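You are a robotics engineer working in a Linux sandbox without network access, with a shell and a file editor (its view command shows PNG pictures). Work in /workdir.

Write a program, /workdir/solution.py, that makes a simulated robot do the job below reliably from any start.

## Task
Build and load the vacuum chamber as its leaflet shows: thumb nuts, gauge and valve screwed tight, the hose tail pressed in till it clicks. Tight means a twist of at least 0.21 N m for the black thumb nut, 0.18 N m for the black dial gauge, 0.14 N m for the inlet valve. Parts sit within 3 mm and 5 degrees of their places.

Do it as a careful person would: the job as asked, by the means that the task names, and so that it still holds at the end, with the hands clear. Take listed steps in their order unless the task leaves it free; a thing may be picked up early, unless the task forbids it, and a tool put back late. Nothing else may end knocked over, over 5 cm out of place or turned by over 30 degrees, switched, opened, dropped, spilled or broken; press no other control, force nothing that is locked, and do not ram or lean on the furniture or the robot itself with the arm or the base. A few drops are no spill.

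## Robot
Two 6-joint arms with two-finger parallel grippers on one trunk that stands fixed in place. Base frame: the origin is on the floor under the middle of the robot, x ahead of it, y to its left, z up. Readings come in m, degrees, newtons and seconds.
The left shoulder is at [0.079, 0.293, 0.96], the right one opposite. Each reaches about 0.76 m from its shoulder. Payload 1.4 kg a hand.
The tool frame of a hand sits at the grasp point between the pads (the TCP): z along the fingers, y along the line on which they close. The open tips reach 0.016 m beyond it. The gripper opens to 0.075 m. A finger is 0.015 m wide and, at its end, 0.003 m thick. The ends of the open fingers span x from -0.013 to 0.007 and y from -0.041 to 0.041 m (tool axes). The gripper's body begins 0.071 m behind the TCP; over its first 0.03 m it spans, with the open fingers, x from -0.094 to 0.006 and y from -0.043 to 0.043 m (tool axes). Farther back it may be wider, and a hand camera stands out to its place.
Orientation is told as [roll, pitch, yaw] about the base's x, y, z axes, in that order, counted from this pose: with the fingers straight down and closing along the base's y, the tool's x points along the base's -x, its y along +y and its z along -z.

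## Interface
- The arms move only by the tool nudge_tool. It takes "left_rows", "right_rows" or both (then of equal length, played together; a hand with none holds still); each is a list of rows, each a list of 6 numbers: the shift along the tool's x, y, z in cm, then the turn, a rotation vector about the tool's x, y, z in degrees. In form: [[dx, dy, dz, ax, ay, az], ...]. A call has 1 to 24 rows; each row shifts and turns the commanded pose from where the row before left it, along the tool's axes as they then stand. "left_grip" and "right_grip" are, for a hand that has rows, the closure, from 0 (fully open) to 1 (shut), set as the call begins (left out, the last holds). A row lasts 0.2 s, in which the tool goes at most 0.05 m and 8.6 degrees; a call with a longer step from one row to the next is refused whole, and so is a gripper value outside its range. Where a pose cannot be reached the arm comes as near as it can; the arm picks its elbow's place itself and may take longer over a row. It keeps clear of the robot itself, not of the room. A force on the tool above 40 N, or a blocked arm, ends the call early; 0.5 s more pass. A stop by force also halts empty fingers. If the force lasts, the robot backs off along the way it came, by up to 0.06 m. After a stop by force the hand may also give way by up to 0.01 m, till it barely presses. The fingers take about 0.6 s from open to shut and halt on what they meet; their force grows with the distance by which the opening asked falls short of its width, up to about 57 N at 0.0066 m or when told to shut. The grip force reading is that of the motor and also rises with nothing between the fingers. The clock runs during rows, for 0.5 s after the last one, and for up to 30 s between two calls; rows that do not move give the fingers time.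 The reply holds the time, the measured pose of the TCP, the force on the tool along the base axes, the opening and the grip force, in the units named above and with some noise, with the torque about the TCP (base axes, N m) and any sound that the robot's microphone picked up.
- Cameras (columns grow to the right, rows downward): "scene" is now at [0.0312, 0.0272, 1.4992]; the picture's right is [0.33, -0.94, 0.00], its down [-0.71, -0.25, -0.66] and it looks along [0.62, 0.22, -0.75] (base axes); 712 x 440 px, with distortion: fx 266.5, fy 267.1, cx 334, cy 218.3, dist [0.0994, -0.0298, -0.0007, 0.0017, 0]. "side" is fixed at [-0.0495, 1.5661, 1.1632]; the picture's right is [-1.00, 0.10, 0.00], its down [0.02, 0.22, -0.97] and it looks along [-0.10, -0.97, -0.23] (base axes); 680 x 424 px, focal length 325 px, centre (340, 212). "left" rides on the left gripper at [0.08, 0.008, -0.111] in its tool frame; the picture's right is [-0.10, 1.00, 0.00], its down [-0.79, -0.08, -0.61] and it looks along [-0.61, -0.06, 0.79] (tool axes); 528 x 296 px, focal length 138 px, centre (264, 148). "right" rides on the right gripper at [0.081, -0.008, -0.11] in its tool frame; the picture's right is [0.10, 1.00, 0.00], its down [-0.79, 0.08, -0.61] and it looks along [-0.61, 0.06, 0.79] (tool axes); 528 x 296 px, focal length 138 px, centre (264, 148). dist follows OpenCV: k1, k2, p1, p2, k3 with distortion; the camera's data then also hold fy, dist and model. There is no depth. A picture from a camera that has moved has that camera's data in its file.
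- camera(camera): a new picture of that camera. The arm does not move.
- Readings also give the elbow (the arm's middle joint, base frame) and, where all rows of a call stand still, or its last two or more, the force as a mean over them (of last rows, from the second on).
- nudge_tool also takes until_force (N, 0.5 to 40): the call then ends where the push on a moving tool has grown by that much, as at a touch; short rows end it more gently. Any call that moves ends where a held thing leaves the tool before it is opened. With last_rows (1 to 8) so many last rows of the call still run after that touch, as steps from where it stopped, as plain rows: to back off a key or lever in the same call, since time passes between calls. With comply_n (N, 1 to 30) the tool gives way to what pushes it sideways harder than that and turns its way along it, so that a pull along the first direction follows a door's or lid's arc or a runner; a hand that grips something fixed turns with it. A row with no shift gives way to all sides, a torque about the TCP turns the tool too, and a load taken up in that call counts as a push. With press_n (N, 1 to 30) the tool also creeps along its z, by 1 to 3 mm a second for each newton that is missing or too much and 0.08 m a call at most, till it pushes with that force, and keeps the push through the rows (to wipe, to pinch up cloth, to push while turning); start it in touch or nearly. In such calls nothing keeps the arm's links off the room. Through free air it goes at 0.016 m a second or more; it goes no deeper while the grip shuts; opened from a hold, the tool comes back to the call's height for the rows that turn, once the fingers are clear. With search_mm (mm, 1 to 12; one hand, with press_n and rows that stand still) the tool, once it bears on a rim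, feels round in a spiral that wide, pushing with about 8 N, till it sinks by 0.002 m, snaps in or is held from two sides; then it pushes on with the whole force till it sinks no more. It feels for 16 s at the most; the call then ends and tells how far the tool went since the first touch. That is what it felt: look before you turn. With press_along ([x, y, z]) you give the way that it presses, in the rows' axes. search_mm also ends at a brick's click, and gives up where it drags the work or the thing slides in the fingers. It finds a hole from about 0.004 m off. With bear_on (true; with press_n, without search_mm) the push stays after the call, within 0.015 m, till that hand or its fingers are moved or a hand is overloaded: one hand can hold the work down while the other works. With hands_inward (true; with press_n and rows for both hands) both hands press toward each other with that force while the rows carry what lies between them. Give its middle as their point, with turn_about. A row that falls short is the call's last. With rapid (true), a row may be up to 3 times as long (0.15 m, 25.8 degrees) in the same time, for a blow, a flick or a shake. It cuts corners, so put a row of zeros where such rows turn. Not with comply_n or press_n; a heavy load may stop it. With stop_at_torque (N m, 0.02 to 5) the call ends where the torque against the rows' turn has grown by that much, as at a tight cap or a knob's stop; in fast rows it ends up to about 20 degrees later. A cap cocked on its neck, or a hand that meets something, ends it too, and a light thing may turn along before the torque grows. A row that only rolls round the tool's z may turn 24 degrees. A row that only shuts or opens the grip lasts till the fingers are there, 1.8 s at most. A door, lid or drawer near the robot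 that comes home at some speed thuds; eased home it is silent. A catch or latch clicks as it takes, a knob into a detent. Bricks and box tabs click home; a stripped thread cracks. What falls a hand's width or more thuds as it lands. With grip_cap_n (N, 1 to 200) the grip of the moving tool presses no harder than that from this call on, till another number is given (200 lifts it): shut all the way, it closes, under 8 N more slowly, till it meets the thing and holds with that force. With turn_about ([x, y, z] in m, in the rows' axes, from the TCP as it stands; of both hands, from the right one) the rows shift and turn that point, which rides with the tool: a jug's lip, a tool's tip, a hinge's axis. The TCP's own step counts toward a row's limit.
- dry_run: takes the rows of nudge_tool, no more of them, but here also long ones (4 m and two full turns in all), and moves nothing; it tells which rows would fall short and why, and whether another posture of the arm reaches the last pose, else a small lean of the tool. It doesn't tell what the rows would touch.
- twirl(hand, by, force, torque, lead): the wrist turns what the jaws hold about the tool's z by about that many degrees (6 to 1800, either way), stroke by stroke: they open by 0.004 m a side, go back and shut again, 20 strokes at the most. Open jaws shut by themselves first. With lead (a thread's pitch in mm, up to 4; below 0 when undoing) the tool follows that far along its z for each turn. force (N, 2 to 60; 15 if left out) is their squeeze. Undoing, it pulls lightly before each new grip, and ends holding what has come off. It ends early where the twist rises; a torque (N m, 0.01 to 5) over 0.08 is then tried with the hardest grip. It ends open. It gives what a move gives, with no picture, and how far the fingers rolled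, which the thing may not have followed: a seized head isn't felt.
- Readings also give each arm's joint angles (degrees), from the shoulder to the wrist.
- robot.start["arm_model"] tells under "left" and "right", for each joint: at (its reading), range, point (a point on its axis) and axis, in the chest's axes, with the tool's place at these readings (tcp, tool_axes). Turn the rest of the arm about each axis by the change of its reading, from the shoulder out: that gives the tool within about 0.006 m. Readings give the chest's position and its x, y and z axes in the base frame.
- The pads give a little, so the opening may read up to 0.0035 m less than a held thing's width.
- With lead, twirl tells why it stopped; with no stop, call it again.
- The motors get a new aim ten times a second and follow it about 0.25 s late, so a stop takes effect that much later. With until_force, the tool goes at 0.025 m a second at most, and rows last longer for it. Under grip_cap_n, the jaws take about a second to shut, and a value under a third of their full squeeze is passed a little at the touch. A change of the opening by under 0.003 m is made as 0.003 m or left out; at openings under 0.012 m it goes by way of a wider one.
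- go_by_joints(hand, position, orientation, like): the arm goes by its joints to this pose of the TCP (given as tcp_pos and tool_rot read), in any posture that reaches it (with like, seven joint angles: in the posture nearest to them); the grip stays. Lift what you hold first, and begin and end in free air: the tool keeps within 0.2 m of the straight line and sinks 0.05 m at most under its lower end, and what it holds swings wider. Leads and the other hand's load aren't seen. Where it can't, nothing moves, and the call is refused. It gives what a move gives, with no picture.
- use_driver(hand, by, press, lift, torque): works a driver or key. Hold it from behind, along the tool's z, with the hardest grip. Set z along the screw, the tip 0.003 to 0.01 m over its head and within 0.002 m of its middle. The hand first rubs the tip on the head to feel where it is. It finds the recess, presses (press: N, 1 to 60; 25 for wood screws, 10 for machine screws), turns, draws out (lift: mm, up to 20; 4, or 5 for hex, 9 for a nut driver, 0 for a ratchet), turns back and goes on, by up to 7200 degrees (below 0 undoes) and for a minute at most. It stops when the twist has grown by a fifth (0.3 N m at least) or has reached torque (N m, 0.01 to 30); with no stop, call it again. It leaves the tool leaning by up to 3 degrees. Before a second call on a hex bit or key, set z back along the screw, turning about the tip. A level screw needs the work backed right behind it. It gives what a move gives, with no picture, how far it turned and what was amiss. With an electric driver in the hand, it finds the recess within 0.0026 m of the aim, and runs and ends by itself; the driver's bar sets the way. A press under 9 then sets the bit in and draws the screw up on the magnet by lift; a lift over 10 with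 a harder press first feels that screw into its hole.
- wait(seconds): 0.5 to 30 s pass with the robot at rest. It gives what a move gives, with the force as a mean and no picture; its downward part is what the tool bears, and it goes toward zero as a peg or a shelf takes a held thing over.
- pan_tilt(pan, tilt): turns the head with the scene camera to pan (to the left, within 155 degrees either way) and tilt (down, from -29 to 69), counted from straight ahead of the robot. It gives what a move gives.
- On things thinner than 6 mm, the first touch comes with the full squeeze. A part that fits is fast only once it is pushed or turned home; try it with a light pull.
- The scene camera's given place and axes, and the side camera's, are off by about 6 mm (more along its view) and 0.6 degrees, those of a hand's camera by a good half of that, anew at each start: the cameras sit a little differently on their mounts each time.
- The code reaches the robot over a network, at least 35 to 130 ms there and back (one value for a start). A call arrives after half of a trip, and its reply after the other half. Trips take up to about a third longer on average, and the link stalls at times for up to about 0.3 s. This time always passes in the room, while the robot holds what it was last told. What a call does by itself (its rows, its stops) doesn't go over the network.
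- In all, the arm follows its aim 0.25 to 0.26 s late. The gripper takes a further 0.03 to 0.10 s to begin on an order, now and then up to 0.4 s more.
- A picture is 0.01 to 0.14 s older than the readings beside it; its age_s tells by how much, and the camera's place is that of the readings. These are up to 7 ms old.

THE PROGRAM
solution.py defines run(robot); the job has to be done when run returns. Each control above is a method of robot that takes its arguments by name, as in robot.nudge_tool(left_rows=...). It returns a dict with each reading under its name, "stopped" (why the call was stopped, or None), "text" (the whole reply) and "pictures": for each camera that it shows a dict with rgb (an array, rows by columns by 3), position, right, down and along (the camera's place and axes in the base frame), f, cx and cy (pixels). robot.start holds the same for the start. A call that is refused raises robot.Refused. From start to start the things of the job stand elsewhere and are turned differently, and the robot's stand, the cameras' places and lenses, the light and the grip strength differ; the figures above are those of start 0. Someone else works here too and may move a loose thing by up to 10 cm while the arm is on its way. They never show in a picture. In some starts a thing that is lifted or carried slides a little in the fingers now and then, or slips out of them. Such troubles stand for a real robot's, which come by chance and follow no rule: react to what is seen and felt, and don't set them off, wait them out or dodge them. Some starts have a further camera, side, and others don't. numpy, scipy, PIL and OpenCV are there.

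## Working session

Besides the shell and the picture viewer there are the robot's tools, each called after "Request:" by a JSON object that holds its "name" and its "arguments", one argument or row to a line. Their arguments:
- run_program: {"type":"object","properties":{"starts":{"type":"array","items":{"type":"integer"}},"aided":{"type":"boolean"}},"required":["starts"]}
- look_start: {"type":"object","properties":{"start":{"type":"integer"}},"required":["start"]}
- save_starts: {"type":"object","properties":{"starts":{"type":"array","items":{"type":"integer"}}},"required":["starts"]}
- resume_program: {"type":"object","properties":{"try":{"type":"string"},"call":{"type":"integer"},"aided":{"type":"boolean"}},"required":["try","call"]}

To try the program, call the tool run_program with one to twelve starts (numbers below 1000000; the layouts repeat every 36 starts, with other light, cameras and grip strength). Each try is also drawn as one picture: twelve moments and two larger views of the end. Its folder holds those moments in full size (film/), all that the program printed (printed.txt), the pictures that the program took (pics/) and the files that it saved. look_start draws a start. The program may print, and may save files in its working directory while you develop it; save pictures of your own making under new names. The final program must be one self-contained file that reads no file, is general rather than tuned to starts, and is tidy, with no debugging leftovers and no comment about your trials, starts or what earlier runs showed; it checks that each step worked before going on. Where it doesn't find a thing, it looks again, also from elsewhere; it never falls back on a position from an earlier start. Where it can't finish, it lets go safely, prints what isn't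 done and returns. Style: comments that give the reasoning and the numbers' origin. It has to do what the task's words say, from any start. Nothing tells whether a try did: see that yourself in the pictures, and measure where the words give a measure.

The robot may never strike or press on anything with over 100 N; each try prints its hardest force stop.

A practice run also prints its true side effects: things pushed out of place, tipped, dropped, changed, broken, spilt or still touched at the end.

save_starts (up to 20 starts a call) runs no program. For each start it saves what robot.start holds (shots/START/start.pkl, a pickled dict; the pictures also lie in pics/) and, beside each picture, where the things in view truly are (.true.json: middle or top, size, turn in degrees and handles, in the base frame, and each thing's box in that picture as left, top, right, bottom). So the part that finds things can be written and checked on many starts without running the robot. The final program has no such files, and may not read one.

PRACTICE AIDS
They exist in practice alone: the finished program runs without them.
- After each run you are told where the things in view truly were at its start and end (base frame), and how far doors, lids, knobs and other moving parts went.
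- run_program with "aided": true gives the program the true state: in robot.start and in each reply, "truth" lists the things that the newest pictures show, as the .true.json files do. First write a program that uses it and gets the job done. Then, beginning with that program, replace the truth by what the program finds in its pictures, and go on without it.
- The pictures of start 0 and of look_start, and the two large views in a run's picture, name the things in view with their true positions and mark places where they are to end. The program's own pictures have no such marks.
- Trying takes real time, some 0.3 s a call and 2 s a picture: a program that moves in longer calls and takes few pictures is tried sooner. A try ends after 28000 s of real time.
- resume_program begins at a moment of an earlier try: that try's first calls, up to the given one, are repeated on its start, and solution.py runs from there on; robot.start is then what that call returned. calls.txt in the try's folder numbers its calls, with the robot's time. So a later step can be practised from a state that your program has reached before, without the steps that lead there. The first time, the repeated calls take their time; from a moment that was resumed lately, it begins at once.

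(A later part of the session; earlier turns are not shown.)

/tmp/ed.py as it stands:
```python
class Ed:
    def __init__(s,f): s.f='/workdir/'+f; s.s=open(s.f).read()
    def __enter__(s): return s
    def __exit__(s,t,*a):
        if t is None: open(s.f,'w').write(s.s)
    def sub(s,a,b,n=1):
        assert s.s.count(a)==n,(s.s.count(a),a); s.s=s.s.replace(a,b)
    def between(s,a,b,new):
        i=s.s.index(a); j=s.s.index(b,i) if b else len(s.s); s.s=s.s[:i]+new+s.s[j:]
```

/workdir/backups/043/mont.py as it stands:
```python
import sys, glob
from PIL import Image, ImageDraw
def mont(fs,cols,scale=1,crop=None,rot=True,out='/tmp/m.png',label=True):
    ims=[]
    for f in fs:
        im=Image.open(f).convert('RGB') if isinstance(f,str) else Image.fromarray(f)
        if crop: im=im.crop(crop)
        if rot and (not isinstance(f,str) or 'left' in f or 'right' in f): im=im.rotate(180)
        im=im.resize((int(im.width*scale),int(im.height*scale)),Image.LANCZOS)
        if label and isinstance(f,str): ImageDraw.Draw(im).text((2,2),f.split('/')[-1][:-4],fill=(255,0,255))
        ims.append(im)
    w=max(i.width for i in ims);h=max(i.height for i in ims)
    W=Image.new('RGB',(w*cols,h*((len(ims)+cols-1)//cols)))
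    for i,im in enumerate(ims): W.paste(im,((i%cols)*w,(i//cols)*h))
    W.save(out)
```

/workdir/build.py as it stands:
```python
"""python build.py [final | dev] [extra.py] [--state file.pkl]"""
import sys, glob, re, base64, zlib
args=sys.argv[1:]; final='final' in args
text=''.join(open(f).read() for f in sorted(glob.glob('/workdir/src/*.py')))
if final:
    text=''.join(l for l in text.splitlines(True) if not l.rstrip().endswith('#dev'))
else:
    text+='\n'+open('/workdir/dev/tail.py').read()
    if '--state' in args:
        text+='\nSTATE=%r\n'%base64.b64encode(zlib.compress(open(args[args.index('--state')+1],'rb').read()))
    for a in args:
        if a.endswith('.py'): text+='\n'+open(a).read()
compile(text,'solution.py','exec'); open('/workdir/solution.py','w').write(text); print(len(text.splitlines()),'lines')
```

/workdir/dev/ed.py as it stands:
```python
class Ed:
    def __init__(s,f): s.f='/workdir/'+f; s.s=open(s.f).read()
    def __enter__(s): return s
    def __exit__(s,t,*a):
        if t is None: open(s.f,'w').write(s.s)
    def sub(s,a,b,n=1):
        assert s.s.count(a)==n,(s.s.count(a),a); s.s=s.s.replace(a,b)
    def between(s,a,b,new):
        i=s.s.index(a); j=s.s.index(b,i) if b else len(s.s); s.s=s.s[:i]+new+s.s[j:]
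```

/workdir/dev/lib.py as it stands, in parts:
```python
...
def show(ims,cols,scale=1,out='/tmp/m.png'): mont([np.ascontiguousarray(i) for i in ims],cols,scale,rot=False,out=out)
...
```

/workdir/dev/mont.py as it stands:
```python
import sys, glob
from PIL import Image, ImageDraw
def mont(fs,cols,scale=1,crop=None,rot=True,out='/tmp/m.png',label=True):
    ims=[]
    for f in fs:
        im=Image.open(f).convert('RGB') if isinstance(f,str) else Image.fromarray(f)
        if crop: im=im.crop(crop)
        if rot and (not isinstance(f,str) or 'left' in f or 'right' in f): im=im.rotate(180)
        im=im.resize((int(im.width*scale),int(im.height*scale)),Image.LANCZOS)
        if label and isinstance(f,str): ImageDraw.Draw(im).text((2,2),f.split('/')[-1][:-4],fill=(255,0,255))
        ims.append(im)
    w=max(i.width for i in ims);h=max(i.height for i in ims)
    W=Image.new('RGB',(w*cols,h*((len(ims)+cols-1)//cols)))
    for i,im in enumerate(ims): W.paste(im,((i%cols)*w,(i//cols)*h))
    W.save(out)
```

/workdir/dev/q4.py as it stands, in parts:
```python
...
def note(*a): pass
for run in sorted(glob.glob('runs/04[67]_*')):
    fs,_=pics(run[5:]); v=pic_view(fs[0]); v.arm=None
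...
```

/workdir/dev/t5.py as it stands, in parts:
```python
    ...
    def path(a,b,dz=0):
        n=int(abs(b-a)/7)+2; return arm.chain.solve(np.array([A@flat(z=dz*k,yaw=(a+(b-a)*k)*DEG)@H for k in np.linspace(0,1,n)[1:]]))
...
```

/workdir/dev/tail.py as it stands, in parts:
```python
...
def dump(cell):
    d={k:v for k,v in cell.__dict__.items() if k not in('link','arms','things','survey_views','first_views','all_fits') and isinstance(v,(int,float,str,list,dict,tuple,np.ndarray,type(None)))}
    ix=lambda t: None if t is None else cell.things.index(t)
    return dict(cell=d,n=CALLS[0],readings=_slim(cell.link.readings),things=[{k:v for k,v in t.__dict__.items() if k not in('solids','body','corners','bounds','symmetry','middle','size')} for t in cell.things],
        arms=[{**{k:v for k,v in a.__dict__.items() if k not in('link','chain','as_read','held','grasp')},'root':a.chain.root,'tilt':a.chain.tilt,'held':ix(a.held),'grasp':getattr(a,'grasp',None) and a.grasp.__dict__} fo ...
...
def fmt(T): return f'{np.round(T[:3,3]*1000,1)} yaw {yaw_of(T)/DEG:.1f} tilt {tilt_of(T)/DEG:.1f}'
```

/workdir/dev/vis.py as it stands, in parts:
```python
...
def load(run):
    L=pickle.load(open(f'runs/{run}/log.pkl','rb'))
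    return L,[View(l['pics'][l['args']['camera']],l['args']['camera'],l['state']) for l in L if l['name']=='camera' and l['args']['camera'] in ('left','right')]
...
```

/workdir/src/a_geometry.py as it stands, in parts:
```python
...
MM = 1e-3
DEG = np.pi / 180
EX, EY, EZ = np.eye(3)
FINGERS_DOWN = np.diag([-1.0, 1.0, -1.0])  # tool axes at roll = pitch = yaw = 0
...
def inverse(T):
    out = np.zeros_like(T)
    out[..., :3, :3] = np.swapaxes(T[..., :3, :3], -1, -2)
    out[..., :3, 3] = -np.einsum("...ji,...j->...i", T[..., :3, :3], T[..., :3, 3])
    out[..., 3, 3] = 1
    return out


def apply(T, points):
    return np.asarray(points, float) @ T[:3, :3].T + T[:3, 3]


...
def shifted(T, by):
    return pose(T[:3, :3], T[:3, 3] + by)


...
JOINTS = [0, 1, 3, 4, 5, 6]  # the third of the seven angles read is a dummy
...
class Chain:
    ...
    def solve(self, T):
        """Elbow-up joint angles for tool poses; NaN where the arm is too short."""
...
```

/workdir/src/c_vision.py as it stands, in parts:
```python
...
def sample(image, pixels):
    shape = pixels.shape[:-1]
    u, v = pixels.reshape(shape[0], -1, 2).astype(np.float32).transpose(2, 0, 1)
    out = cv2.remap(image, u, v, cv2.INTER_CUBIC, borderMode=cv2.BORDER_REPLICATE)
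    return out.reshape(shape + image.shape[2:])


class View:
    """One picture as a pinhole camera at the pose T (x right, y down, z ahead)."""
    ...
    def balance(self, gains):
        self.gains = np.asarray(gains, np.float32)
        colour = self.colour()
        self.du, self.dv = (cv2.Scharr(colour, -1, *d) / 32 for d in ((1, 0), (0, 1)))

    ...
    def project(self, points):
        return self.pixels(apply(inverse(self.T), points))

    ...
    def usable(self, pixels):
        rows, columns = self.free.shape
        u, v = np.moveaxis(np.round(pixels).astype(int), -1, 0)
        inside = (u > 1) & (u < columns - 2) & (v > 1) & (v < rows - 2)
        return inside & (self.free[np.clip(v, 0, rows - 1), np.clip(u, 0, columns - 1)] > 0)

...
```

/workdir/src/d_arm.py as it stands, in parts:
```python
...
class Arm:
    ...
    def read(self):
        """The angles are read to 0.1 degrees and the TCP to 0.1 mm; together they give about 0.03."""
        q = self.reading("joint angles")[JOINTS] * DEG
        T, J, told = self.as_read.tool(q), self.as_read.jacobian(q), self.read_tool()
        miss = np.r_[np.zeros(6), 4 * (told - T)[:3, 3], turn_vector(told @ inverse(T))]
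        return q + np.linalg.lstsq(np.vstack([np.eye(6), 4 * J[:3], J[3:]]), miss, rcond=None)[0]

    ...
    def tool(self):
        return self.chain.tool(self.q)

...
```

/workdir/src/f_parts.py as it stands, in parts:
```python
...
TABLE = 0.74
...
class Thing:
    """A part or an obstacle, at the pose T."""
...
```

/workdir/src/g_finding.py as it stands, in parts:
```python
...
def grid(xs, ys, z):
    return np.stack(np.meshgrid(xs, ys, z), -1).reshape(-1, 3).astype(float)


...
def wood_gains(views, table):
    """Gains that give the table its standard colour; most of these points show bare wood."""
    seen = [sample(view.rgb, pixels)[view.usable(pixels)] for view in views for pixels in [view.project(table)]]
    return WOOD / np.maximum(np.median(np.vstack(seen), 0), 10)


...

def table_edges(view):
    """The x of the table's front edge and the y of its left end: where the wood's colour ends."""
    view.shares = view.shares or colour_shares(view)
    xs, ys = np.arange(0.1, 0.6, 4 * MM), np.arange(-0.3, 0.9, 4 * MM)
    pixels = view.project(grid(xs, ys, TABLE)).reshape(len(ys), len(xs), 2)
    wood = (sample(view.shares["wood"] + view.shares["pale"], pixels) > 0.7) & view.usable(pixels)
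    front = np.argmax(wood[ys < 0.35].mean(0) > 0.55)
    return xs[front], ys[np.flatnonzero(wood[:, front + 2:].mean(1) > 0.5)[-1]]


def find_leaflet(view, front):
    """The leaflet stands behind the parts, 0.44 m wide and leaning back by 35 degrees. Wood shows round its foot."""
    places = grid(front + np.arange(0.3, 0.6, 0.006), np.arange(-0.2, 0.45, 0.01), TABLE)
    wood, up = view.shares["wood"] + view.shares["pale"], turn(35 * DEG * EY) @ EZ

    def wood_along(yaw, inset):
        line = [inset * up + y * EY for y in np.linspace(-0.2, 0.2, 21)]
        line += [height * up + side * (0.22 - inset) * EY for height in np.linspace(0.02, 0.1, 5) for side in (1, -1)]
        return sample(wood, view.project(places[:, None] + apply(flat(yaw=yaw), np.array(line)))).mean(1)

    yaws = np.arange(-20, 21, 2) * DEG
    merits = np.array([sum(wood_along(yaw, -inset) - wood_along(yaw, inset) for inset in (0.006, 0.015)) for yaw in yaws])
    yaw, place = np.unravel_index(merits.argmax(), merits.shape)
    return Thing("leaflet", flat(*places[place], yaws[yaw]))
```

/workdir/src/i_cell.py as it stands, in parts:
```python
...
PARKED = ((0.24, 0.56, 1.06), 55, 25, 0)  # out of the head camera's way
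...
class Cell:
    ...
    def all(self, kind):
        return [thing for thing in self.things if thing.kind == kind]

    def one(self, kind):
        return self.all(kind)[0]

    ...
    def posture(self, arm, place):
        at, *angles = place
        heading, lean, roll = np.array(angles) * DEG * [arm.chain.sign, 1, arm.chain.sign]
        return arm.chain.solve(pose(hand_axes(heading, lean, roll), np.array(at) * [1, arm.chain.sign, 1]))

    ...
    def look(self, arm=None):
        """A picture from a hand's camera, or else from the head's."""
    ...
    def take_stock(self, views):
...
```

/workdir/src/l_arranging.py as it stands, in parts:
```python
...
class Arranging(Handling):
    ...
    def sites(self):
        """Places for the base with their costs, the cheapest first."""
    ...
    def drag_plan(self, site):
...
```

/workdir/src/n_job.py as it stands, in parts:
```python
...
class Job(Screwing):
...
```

View /workdir/runs/051_start129/film.png

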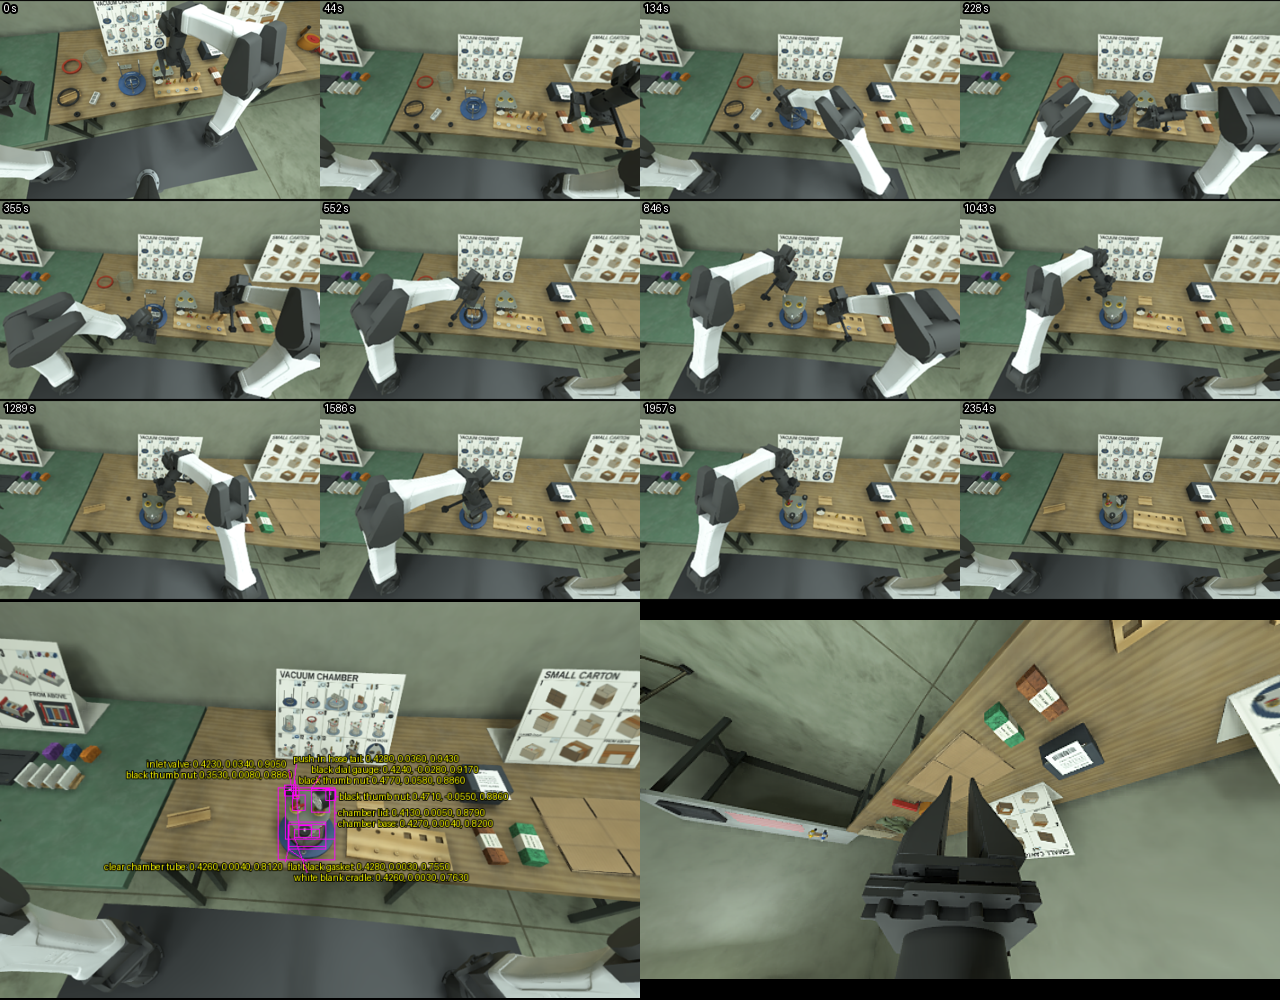

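```bash
cd /workdir && export OMP_NUM_THREADS=1
cat > /tmp/a.py <<'E'
exec(open('/workdir/dev/lib.py').read())
import time; t0=time.time()
class R: start=pickle.load(open('/workdir/shots/20/start.pkl','rb'))
c=Job(R()); arms={a.side:a for a in c.arms}
def setq(a,q):
    T=a.as_read.tool(q); j=np.zeros(7); j[JOINTS]=q/DEG
    c.link.readings.update({a.side+'_joint angles':list(j),a.side+'_tcp_pos':list(T[:3,3]),a.side+'_tool_rot':list(Rotation.from_matrix(T[:3,:3]@FINGERS_DOWN).as_euler('xyz',degrees=True))})
def view(name):
    f='/workdir/runs/051_start128/pics/'+name; p=json.load(open(f+'.json')); p['rgb']=np.array(Image.open(f+'.png').convert('RGB')); side=name[4:]
    for a in c.arms: setq(a,c.posture(a,PARKED))
    a=arms.get(side)
    if a: setq(a,a.as_read.solve(View(p).T@inverse(a.mount)))
    c.link.call=lambda *x,**k:{'pictures':{side:p}}
    return c.look(a)
V=[view(n) for n in '008_scene 010_left 013_left 015_left 018_left 021_left 023_left 026_left 030_right 032_right 035_right 037_right 040_right 042_right 045_right'.split()]
c.look_over=lambda k=0: view({1:'049_scene',2:'052_scene'}[k])
c.take_stock(V); print('t',time.time()-t0,c.front,c.left_end,[a.offsets/DEG for a in c.arms],flush=True)
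for t in c.things:
    if not t.on_tray: print(t.kind,fmt(t.T))
pickle.dump(([(t.kind,t.T,t.on_tray) for t in c.things],[(a.offsets,a.mount,a.chain.root,a.flex) for a in c.arms],c.front,c.left_end),open('/tmp/s128.pkl','wb'))
for cost,site in itertools.islice(c.sites(),12):
    p=c.drag_plan(site); print(round(cost,1),site[:2],'drag',round(p.cost,1),p.arm and p.arm.side,flush=True)
print('t',time.time()-t0)
E
timeout 150 python /tmp/a.py 2>&1 | cut -c1-170
```

```text
  candidate base [496.96 -43.56 740.31] 0.94 0.82
  candidate tray [ 352.3  -325.66  742.77] 0.46 0.79
  candidate lid [ 576.49 -234.69  751.4 ] 0.32 0.90
  candidate red gasket [650.42 297.17 738.27] 0.98 0.93
  candidate black gasket [401.09 297.04 750.9 ] 0.97 0.97
  candidate cradle [419.96 154.51 740.66] 0.66 0.88
  candidate sinker [340.2  103.06 740.2 ] 0.66 0.84
  candidate tube [ 494.29 -205.87  740.7 ] 0.43 0.09
  candidate tube [743.49  -3.5  735.87] 0.36 0.19
  candidate tube [756.61 -68.19 738.7 ] 0.31 0.22
  candidate tube [ 795.44 -231.26  744.13] 0.30 0.21
  candidate tube [267.74 102.03 743.16] 0.30 0.10
  candidate tube [ 765.56 -170.07  737.35] 0.30 0.20
  candidate tube [ 498.14 -247.74  732.1 ] 0.29 0.10
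  candidate tube [332.36 146.62 738.8 ] 0.29 0.11
  candidate tube [ 745.82 -237.54  739.54] 0.28 0.20
  candidate tube [ 781.43 -291.58  740.92] 0.28 0.20
  candidate tube [ 923.07 -134.43  739.3 ] 0.28 0.18
  candidate tube [692.82   4.9  745.56] 0.27 0.16
  candidate tube [918.08 166.54 742.02] 0.25 0.17
  candidate tube [ 494.71 -205.36  739.26] 0.43 0.09
  candidate tube [ 808.75 -237.91  737.54] 0.35 0.19
  candidate tube [679.86  -2.3  736.09] 0.33 0.16
  candidate tube [266.74 102.12 743.04] 0.31 0.09
  candidate tube [714.65   0.04 739.  ] 0.30 0.20
  candidate tube [ 921.93 -142.21  740.46] 0.30 0.16
  candidate tube [ 757.36 -171.76  742.33] 0.30 0.16
  candidate tube [ 500.36 -248.7   733.2 ] 0.29 0.10
  candidate tube [849.62  52.2  732.91] 0.27 0.21
  candidate tube [332.58 146.36 737.55] 0.26 0.11
  candidate tube [716.46 -80.38 747.21] 0.26 0.19
  candidate tube [ 896.56 -194.92  747.15] 0.26 0.19
  candidate tube [ 779.02 -223.27  735.65] 0.25 0.19
  candidate tube [ 491.31 -225.77  742.88] 0.40 0.09
  candidate tube [265.51 103.   743.63] 0.35 0.09
  candidate tube [ 759.51 -174.1   739.96] 0.33 0.14
  candidate tube [ 765.97 -236.2   744.93] 0.32 0.23
  candidate tube [722.87  -9.57 737.24] 0.31 0.17
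  candidate tube [333.85 144.42 738.98] 0.28 0.11
  candidate tube [ 911.75 -127.21  735.68] 0.27 0.18
  candidate tube [ 795.3  -315.59  738.17] 0.26 0.17
  candidate tube [ 651.93 -209.5   744.26] 0.26 0.15
  candidate tube [ 804.55 -238.54  737.56] 0.26 0.19
  candidate tube [ 915.03 -408.02  745.23] 0.25 0.13
  candidate tube [821.46 -67.6  737.33] 0.25 0.19
  candidate tube [763.95  -6.36 742.  ] 0.25 0.21
  candidate tube [573.25 107.52 747.91] 0.52 0.12
  candidate tube [538.44 146.26 739.94] 0.48 0.66
  candidate tube [606.68  75.12 739.15] 0.38 0.15
  candidate tube [270.51 148.96 740.79] 0.37 0.08
  candidate tube [266.07  81.38 739.77] 0.36 0.07
  candidate tube [489.29 164.39 747.96] 0.34 0.07
  candidate tube [267.99 192.78 745.44] 0.34 0.07
  candidate tube [ 833.75 -412.79  735.58] 0.31 0.10
  candidate tube [268.73  25.   742.28] 0.30 0.09
  candidate tube [ 811.71 -284.6   747.74] 0.30 0.22
  candidate tube [635.65 129.59 745.51] 0.30 0.16
  candidate tube [ 852.59 -449.67  736.44] 0.30 0.12
  candidate tube [260.09 412.44 739.28] 0.28 0.07
  candidate nut [327.53  19.55 740.17] 0.66 0.93
  candidate nut [345.95 -62.24 739.91] 0.54 0.95
  candidate nut [642.82  63.64 738.57] 0.53 0.87
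t 59.79397225379944 0.1 0.42400000000000065 [array([-0.09, -0.04,  0.18,  4.33,  0.01,  0.25]), array([ 0.22,  0.18,  0.07,  1.36,  1.22, -1.52])]
base [498.2 -42.8 740.2] yaw -81.1 tilt 0.1
tray [ 353.7 -326.   740.9] yaw -80.4 tilt 0.1
lid [ 577.  -234.4  752.1] yaw -93.2 tilt 0.0
red gasket [651.3 298.3 740. ] yaw -0.0 tilt 0.0
black gasket [401.7 298.1 751.9] yaw 0.0 tilt 0.0
cradle [421.1 155.6 740.1] yaw 84.4 tilt 0.0
sinker [341.5 104.4 739.8] yaw 25.8 tilt 0.0
tube [539.2 147.5 740.6] yaw 0.0 tilt 0.0
nut [328.5  21.3 739.9] yaw 0.0 tilt 0.0
nut [346.5 -61.  739.9] yaw -0.0 tilt 0.0
nut [643.6  64.7 739.8] yaw 0.0 tilt 0.0
clutter [ 353.7 -326.   740.9] yaw -80.4 tilt 0.1
battens [401.7 298.1 740. ] yaw 0.0 tilt 0.0
stand [ 577.  -234.4  740. ] yaw -93.2 tilt 0.0
leaflet [ 406. -190.  740.] yaw -2.0 tilt 0.0
3.7 [0.45 0.  ] drag inf None
3.9 [ 0.38 -0.01] drag inf None
4.1 [0.42 0.01] drag inf None
4.8 [0.42 0.05] drag inf None
4.9 [ 0.42 -0.02] drag inf None
4.9 [0.39 0.02] drag inf None
5.0 [0.36 0.01] drag inf None
5.0 [0.4  0.07] drag inf None
5.0 [ 0.35 -0.02] drag inf None
5.2 [0.34 0.04] drag inf None
5.2 [ 0.32 -0.02] drag inf None
5.3 [0.32 0.01] drag inf None
t 72.89216351509094
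```

```bash
cd /workdir && export OMP_NUM_THREADS=1
cat > /tmp/a.py <<'E'
exec(open('/workdir/dev/lib.py').read())
ims=[]; out={}
for d in sorted(glob.glob('runs/051_*')+glob.glob('runs/050_*')+glob.glob('runs/049_*')+glob.glob('runs/047_*'))[::-1]:
    f=sorted(glob.glob(d+'/pics/0[01]?_scene.png'))[1]; p=json.load(open(f[:-3]+'json')); p['rgb']=np.array(Image.open(f).convert('RGB')); v=View(p)
    v.balance(wood_gains([v],grid(np.arange(0.36,0.66,0.01),np.arange(-0.1,0.5,0.01),TABLE))); e=table_edges(v)
    xs,ys=np.arange(0.1,0.6,4*MM),np.arange(-0.3,0.9,4*MM); px=v.project(grid(xs,ys,TABLE)).reshape(len(ys),len(xs),2)
    wood=(sample(v.shares["wood"]+v.shares["pale"],px)>0.7)&v.usable(px); prof=wood[ys<.35].mean(0)
    print(d[5:],np.round(e,3),''.join(str(min(int(s*10),9)) for s in prof[:100]))
    if '128' in d: ims=[v.rgb,(np.dstack([v.shares['wood'],v.shares['pale'],0*v.shares['pale']])*255).clip(0,255).astype(np.uint8)]
show(ims,2)
E
rm -f /tmp/m.png; timeout 60 python /tmp/a.py 2>&1 | cut -c1-170; sed -n 8,48p src/g_finding.py; grep -n "self.front\|left_end" src/*.py | cut -c1-170
```

```text
051_start129 [0.31 0.49] 0000000000000000000000000000000000000000000000000002999999986677788777766766666544332233322333334433
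051_start128 [0.26 0.42] 0000000000000000000000000000000000000000822232222121233222332011222222221110112211100010001000011112
050_start163 [0.35 0.48] 0000000000000000000000000000000000000000000000000000000000000009999999996668888887778899988765555555
050_start157 [0.36 0.58] 0000000000000000000000000000000000000000000000000000000000000000998999866544688775434666677422121122
049_start127 [0.36 0.47] 0000000000000000000000000000000000000000000000000000000000000000029999999976678889887778899987654444
049_start126 [0.21 0.53] 0000000000000000000000000009999987559988765667999998654444455556665678998887655666565665543222332211
049_start125 [0.32 0.43] 0000000000000000000000000000000000000000000000000000000897889876665455466434445665433332333333343433
049_start124 [0.26 0.54] 0000000000000000000000000000000000000000369999999988887657878865677899999765443322333332123334565433
049_start123 [0.31 0.6 ] 0000000000000000000000000000000000000000000000000000099896436777433234567863333322323344431123323222
049_start122 [0.28 0.57] 0000000000000000000000000000000000000000000099999999888877777777874338899765566787775423222111111223
049_start121 [0.36 0.58] 0000000000000000000000000000000000000000000000000000000000000001898999976547999765546787785322222222
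049_start120 [0.37 0.58] 0000000000000000000000000000000000000000000000000000000000000000000059889987666677776545667654222345
049_start119 [0.27 0.53] 0000000000000000000000000000000000000000000999999999888888887777767777766555543445444555656676665544
049_start118 [0.32 0.58] 0000000000000000000000000000000000000000000000000000009889998777876765566555556666654343444334444444
047_start35 [0.31 0.56] 0000000000000000000000000000000000000000000000000000399999999987763356765444577777774333222121233310
047_start117 [0.24 0.58] 0000000000000000000000000000000000999988888777665455677776764443345555433345553334443454333344333333
047_start116 [0.36 0.57] 0000000000000000000000000000000000000000000000000000000000000001999999999986558888754346788998545544
047_start115 [0.36 0.59] 0000000000000000000000000000000000000000000000000000000000000000009999998887677877555445688998754355
047_start114 [0.32 0.53] 0000000000000000000000000000000000000000000000000000000799999988877666667877755677777776665555543346
047_start113 [0.31 0.48] 0000000000000000000000000000000000000000000000000000069999999988885546777766667898776643332223333444
047_start112 [0.26 0.54] 0000000000000000000000000000000000000004999999999999888889975579999867777766654332222221123222333323
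047_start111 [0.36 0.47] 0000000000000000000000000000000000000000000000000000000000000000038999988877788897677865665444665676
047_start110 [0.36 0.57] 0000000000000000000000000000000000000000000000000000000000000000139999999999999988777776666666666788
047_start109 [0.23 0.58] 0000000000000000000000000000000499999988888899998777788888777777777665433333322233333444444443333333
047_start108 [0.3  0.56] 0000000000000000000000000000000000000000000000000009999998777767777676565567766644333222333222333233

WOOD = np.array([135.0, 120.0, 82.0])
COLOURS = {  # mean and spread, measured on the parts
    "wood": ((-0.04, 0, 0), (0.18, 0.045, 0.06)),
    "pale": ((0.36, 0.03, -0.08), (0.12, 0.05, 0.08)),
    "haze": ((0.03, -0.11, 0.15), (0.18, 0.045, 0.06)),
    "grey": ((0.08, -0.17, 0.29), (0.22, 0.06, 0.08)),
    "white": ((0.6, -0.11, 0.3), (0.18, 0.06, 0.08)),
    "black": ((-1.0, -0.1, 0.27), (0.3, 0.12, 0.18)),
    "blue": ((-0.27, -0.41, 0.84), (0.3, 0.16, 0.22)),
    "red": ((-0.3, 0.65, -0.39), (0.25, 0.22, 0.22)),
    "shade": ((-0.15, 0, -0.35), (0.35, 0.08, 0.18)),
    "maple": ((0.05, 0.14, -0.29), (0.35, 0.05, 0.12)),
    "brass": ((-0.65, 0.2, -1.05), (0.45, 0.1, 0.3)),
}


def around(radius, z, at=(0, 0), count=12):
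    a = 2 * np.pi * np.arange(count) / count
    return np.column_stack([at[0] + radius * np.cos(a), at[1] + radius * np.sin(a), 0 * a + z])


def grid(xs, ys, z):
    return np.stack(np.meshgrid(xs, ys, z), -1).reshape(-1, 3).astype(float)


def beside(colours, x, y, z):
    """One group of points for each side of a rectangle."""
    return ([(colours, grid((-0.6 * x, 0, 0.6 * x), (side * y,), z)) for side in (1, -1)]
            + [(colours, grid((-x, x), (-0.3 * y, 0, 0.3 * y), z))])


# kind: (height of its foot over the table, [(colours, points in mm)]); a "-" before colours means "not".
# The first group is the same whichever way the part is turned.
PAINT = {
    "base": (0, [("blue", np.vstack([around(80, 12, count=18), around(62, 12)])), ("-blue", around(99, 6, count=18))]),
    "tray": (0, [("pale", around(20, 18)), ("pale", grid(np.arange(-130, 140, 33), (-18, 22), 18)),
                 ("-pale", np.vstack([grid(np.arange(-120, 140, 40), (-42,), 0), grid((-156, 162), (-10, 20), 9)])),
                 ("-wood pale", np.vstack([around(7, 27, at, 6) for at in PEGS]))]),
    "lid": (12, [("grey", around(5, 6, count=4)),
                 ("grey", np.vstack([grid((-12, 0, 12), (30, 45), 6), grid((-40, -20, 0, 20, 40), (-33, -46), 6)])),
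src/i_cell.py:29:        self.front = self.left_end = None  # the table's edges
src/i_cell.py:58:            least_x = self.front + 0.08 if arm.held and margin > 0.01 else -np.inf
src/i_cell.py:235:        self.first_views, (self.front, self.left_end) = views, table_edges(views[0])
src/i_cell.py:236:        self.things.append(find_leaflet(views[0], self.front))
src/i_cell.py:239:        front, left_end = table_edges(views[0])
src/i_cell.py:240:        found, table = [], ((front, WORKSPACE[0][1]), (WORKSPACE[1][0], left_end))
src/ib_seeking.py:97:        xs, ys = (np.arange(a, b, SEARCH_STEP) for a, b in zip((self.front, low[1]), (high[0], self.left_end)))
src/l_arranging.py:24:        nearest = max(self.front + size + 0.01, 0.29)  # any nearer, the hand meets the trunk
src/l_arranging.py:25:        spots = grid(np.arange(nearest, 0.68, 0.01), np.arange(-0.3, self.left_end - size, 0.01), TABLE)
src/l_arranging.py:97:            if (gaps >= np.minimum(gaps[0], 0.01) - MM).all() and (corners + way)[:, 0].min() > self.front:
src/l_arranging.py:154:        sites = np.vstack([start, grid(np.arange(self.front + 0.095, 0.6, 0.01), np.arange(-0.02, 0.22, 0.01), TABLE)])
```

View /tmp/m.png

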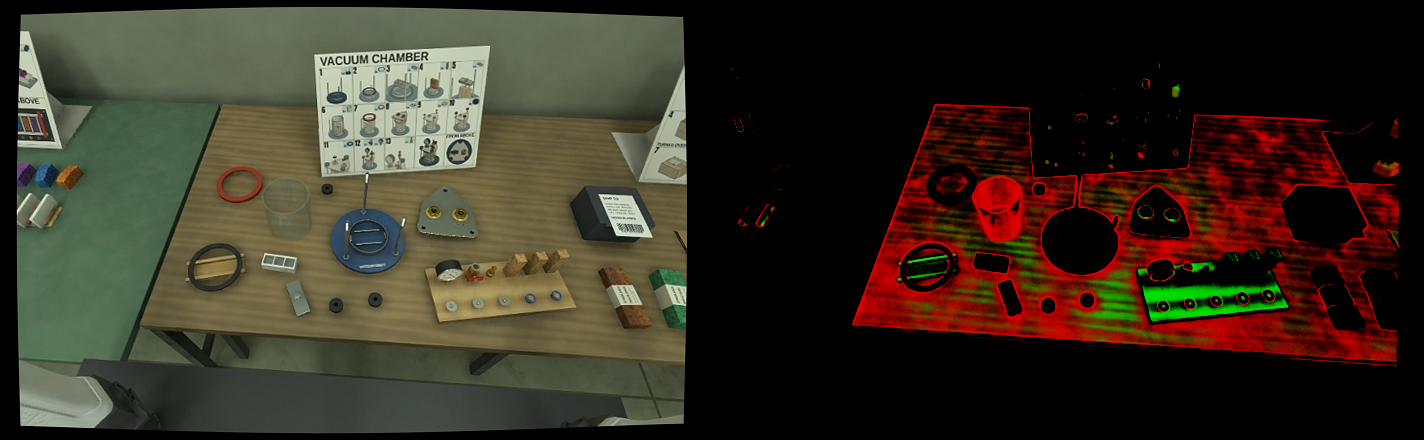

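```bash
cd /workdir && export OMP_NUM_THREADS=1
cat > /tmp/e.py <<'E'
exec(open('dev/ed.py').read())
with Ed('src/g_finding.py') as e:
    e.sub('''    wood = (sample(view.shares["wood"] + view.shares["pale"], pixels) > 0.7) & view.usable(pixels)
    front = np.argmax(wood[ys < 0.35].mean(0) > 0.55)
    return xs[front], ys[np.flatnonzero(wood[:, front + 2:].mean(1) > 0.5)[-1]]
''','''    # Under a colour cast the wood's share is patchy, but the floor and the next table have none at all.
    wood = (sample(view.shares["wood"] + view.shares["pale"], pixels) > 0.3) & view.usable(pixels)
    by_x = wood[ys < 0.35].mean(0)
    front = np.argmax(by_x > 0.55 * by_x.max())
    by_y = wood[:, front + 2:].mean(1)
    return xs[front], ys[np.flatnonzero(by_y > 0.5 * by_y.max())[-1]]
''')
    e.sub('''def find_leaflet(view, front):
    """The leaflet stands behind the parts, 0.44''','''def find_leaflet(view, front, base):
    """The leaflet stands behind the base, 0.44''')
    e.sub('''    places = grid(front + np.arange(0.3, 0.6, 0.006), np.arange(-0.2, 0.45, 0.01), TABLE)
''','''    xs = np.unique(np.maximum(front + np.arange(0.3, 0.6, 0.006), apply(base.T, base.corners)[:, 0].max()))
    places = grid(xs, np.arange(-0.2, 0.45, 0.01), TABLE)
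''')
with Ed('src/i_cell.py') as e:
    e.sub('find_leaflet(views[0], self.front)','find_leaflet(views[0], self.front, self.one("base"))')
E
python /tmp/e.py
cat > /tmp/a.py <<'E'
exec(open('/workdir/dev/lib.py').read())
src=open('backups/051/src/g_finding.py').read(); exec(src[src.index('def table_edges'):src.index('def find_leaflet')].replace('table_edges','old_edges'))
for d in sorted(glob.glob('runs/051_*')+glob.glob('runs/050_*')+glob.glob('runs/049_*')+glob.glob('runs/04[67]_*'))[::-1]:
    f=sorted(glob.glob(d+'/pics/0[01]?_scene.png'))[1]; p=json.load(open(f[:-3]+'json')); p['rgb']=np.array(Image.open(f).convert('RGB')); v=View(p)
    v.balance(wood_gains([v],grid(np.arange(0.36,0.66,0.01),np.arange(-0.1,0.5,0.01),TABLE))); e=table_edges(v)
    print(d[14:],np.round(np.subtract(e,old_edges(v))*1000),end='; ')
E
cat > /tmp/b.py <<'E'
exec(open('/workdir/dev/lib.py').read())
class R: start=pickle.load(open('/workdir/shots/20/start.pkl','rb'))
c=Job(R()); things,cal,_,_=pickle.load(open('/tmp/s128.pkl','rb'))
for a,k in zip(c.arms,cal): a.offsets,a.mount,a.chain.root,a.flex=k
for kind,T,on in things[:-1]: c.things.append(Thing(kind,T)); c.things[-1].on_tray=on
f='runs/051_start128/pics/008_scene.png'; p=json.load(open(f[:-3]+'json')); p['rgb']=np.array(Image.open(f).convert('RGB')); v=View(p)
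v.balance(wood_gains([v],grid(np.arange(0.36,0.66,0.01),np.arange(-0.1,0.5,0.01),TABLE))); T0_=v.T
for dx in (3,2,1,0): v.T=shifted(T0_,dx*MM*EX); c.front,c.left_end=table_edges(v); print('edges',round(c.front,3),round(c.left_end,3))
lf=find_leaflet(v,c.front,c.one('base')); c.things.append(lf); print('leaflet',fmt(lf.T),'foot px',v.project(apply(lf.T,np.array([[0,.22,0],[0,-.22,0]]))).round().tolist())
for cost,site in itertools.islice(c.sites(),4):
    p=c.drag_plan(site); print(round(cost,1),site[:2],'drag',round(p.cost,1),p.arm and p.arm.side,flush=True)
E
(timeout 60 python /tmp/a.py 2>&1 > /tmp/a.out) & timeout 60 python /tmp/b.py 2>&1 | cut -c1-170; wait; cat /tmp/a.out; echo
```

```text
edges 0.264 0.42
edges 0.264 0.42
edges 0.26 0.42
edges 0.26 0.42
leaflet [ 722. -130.  740.] yaw 8.0 tilt 0.0 foot px [[320.0, 175.0], [479.0, 167.0]]
3.3 [0.45 0.01] drag 10.5 right
3.9 [ 0.38 -0.01] drag 12.0 left
4.0 [0.41 0.  ] drag 12.8 left
4.8 [0.42 0.04] drag 10.1 right
129 [-4.  4.]; 128 [0. 0.]; 163 [-8.  0.]; 157 [-12.   4.]; 127 [-12.   4.]; 126 [0. 0.]; 125 [0. 4.]; 124 [0. 0.]; 123 [0. 4.]; 122 [0. 4.]; 121 [0. 4.]; 120 [0. 0.]; 119 [0. 4.]; 118 [0. 0.]; 35 [-4.  0.]; 117 [-4.  0.]; 116 [-4.  0.]; 115 [-12.   0.]; 114 [0. 0.]; 113 [0. 4.]; 112 [-4.  0.]; 111 [-12.   0.]; 110 [-12.   4.]; 109 [-4.  0.]; 108 [-4.  0.]; 34 [0. 4.]; 33 [-4.  4.]; 32 [-8.  0.]; 31 [-12.   0.]; 30 [0. 0.]; 29 [-4.  0.]; 28 [-4.  0.]; 27 [0. 0.]; 26 [-4.  4.]; 25 [0. 0.]; 24 [0. 0.]; 
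```

```bash
cd /workdir && export OMP_NUM_THREADS=1
cat > /tmp/e.py <<'E'
exec(open('dev/ed.py').read())
with Ed('src/g_finding.py') as e:
    e.sub('''    # Under a colour cast the wood's share is patchy, but the floor and the next table have none at all.
    wood = (sample(view.shares["wood"] + view.shares["pale"], pixels) > 0.3) & view.usable(pixels)
''','''    shares = sample(view.shares["wood"] + view.shares["pale"], pixels) * view.usable(pixels)
    # Under a colour cast the wood's share may be half as high, but the floor and the next table have none at all.
    wood = shares > 0.72 * np.median(shares[shares > 0.1])
''')
    e.sub("np.arange(-0.2, 0.45, 0.01)","np.arange(-0.3, 0.45, 0.01)")
E
python /tmp/e.py && python build.py final
cat > /tmp/c.py <<'E'
import sys,pickle,json; sys.path.insert(0,'/workdir')
from PIL import Image
from solution import *
class R: start=pickle.load(open('/workdir/shots/20/start.pkl','rb'))
c=Job(R()); arms={a.side:a for a in c.arms}
def setq(a,q):
    T=a.as_read.tool(q); j=np.zeros(7); j[JOINTS]=q/DEG
    c.link.readings.update({a.side+'_joint angles':list(j),a.side+'_tcp_pos':list(T[:3,3]),a.side+'_tool_rot':list(Rotation.from_matrix(T[:3,:3]@FINGERS_DOWN).as_euler('xyz',degrees=True))})
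def view(name):
    f='/workdir/runs/051_start128/pics/'+name; p=json.load(open(f+'.json')); p['rgb']=np.array(Image.open(f+'.png').convert('RGB')); side=name[4:]
    for a in c.arms: setq(a,c.posture(a,PARKED))
    a=arms.get(side)
    if a: setq(a,a.as_read.solve(View(p).T@inverse(a.mount)))
    c.link.call=lambda *x,**k:{'pictures':{side:p}}
    return c.look(a)
V=[view(n) for n in '008_scene 010_left 013_left 015_left 018_left 021_left 023_left 026_left 030_right 032_right 035_right 037_right 040_right 042_right 045_right'.split()]
c.look_over=lambda k=0: view({1:'049_scene',2:'052_scene'}[k])
c.take_stock(V); print('final build: edges',c.front,c.left_end,'leaflet',c.one('leaflet').T[:3,3].round(3),'tube',c.one('tube').T[:3,3].round(3))
for cost,site in itertools.islice(c.sites(),3): print(site[:2],'drag',round(c.drag_plan(site).cost,1))
E
(timeout 150 python /tmp/c.py > /tmp/c.out 2>&1; timeout 40 python /tmp/a.py > /tmp/a.out 2>&1) & timeout 150 python dev/mock.py 6 2>&1 | tail -2 | cut -c1-170; wait; cat /tmp/c.out /tmp/a.out; echo; grep -nE "note\(|checkpoint|snapshot|traceback|#dev|open\(|pickle" solution.py | wc -l; grep -niE "start [0-9]|trial run|earlier run|practice|debug" solution.py | head; head -32 solution.py
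```

```text
3362 lines
The chamber is built and loaded.
calls 1013 sim s 2058
final build: edges 0.2640000000000001 0.42400000000000065 leaflet [ 0.726 -0.11   0.74 ] tube [0.539 0.148 0.741]
[0.449 0.01 ] drag 10.8
[ 0.379 -0.01 ] drag 12.1
[0.409 0.   ] drag 13.0
129 [0. 0.]; 128 [0. 0.]; 163 [0. 0.]; 157 [0. 4.]; 127 [-4.  4.]; 126 [0. 0.]; 125 [0. 0.]; 124 [0. 0.]; 123 [0. 4.]; 122 [0. 0.]; 121 [0. 0.]; 120 [0. 0.]; 119 [0. 0.]; 118 [0. 0.]; 35 [0. 0.]; 117 [0. 0.]; 116 [0. 0.]; 115 [0. 0.]; 114 [0. 0.]; 113 [0. 4.]; 112 [0. 0.]; 111 [0. 0.]; 110 [0. 0.]; 109 [-4.  0.]; 108 [0. 0.]; 34 [0. 0.]; 33 [-4.  4.]; 32 [0. 0.]; 31 [0. 0.]; 30 [0. 0.]; 29 [-4.  0.]; 28 [-4.  0.]; 27 [0. 0.]; 26 [0. 4.]; 25 [0. 0.]; 24 [0. 0.]; 
0
"""Builds and loads the vacuum chamber in its leaflet's order.

The robot first looks round with all three of its cameras, calibrates its arms on those pictures and finds
the parts by their colours and outlines. It draws the base to where both arms can work on it. Then each part
is taken, lined up with its seat under both hands' cameras, set in by feel and checked. Screws are turned
till the twist read at the wrist proves them tight, and the hose tail is pressed till it clicks.
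A part that has slipped or has been moved is searched for and taken up again.
"""

import contextlib
import copy
import itertools

import cv2
import numpy as np
from scipy.spatial import ConvexHull, cKDTree
from scipy.spatial.distance import cdist
from scipy.spatial.transform import Rotation

MM = 1e-3
DEG = np.pi / 180
EX, EY, EZ = np.eye(3)
FINGERS_DOWN = np.diag([-1.0, 1.0, -1.0])  # tool axes at roll = pitch = yaw = 0


class Failed(Exception):
    """A step, or one attempt at it, did not work out."""


# ---------------------------------------------------------------------------
# Poses: 4 x 4 matrices, in metres and radians; most helpers also take stacks.
# ---------------------------------------------------------------------------
```

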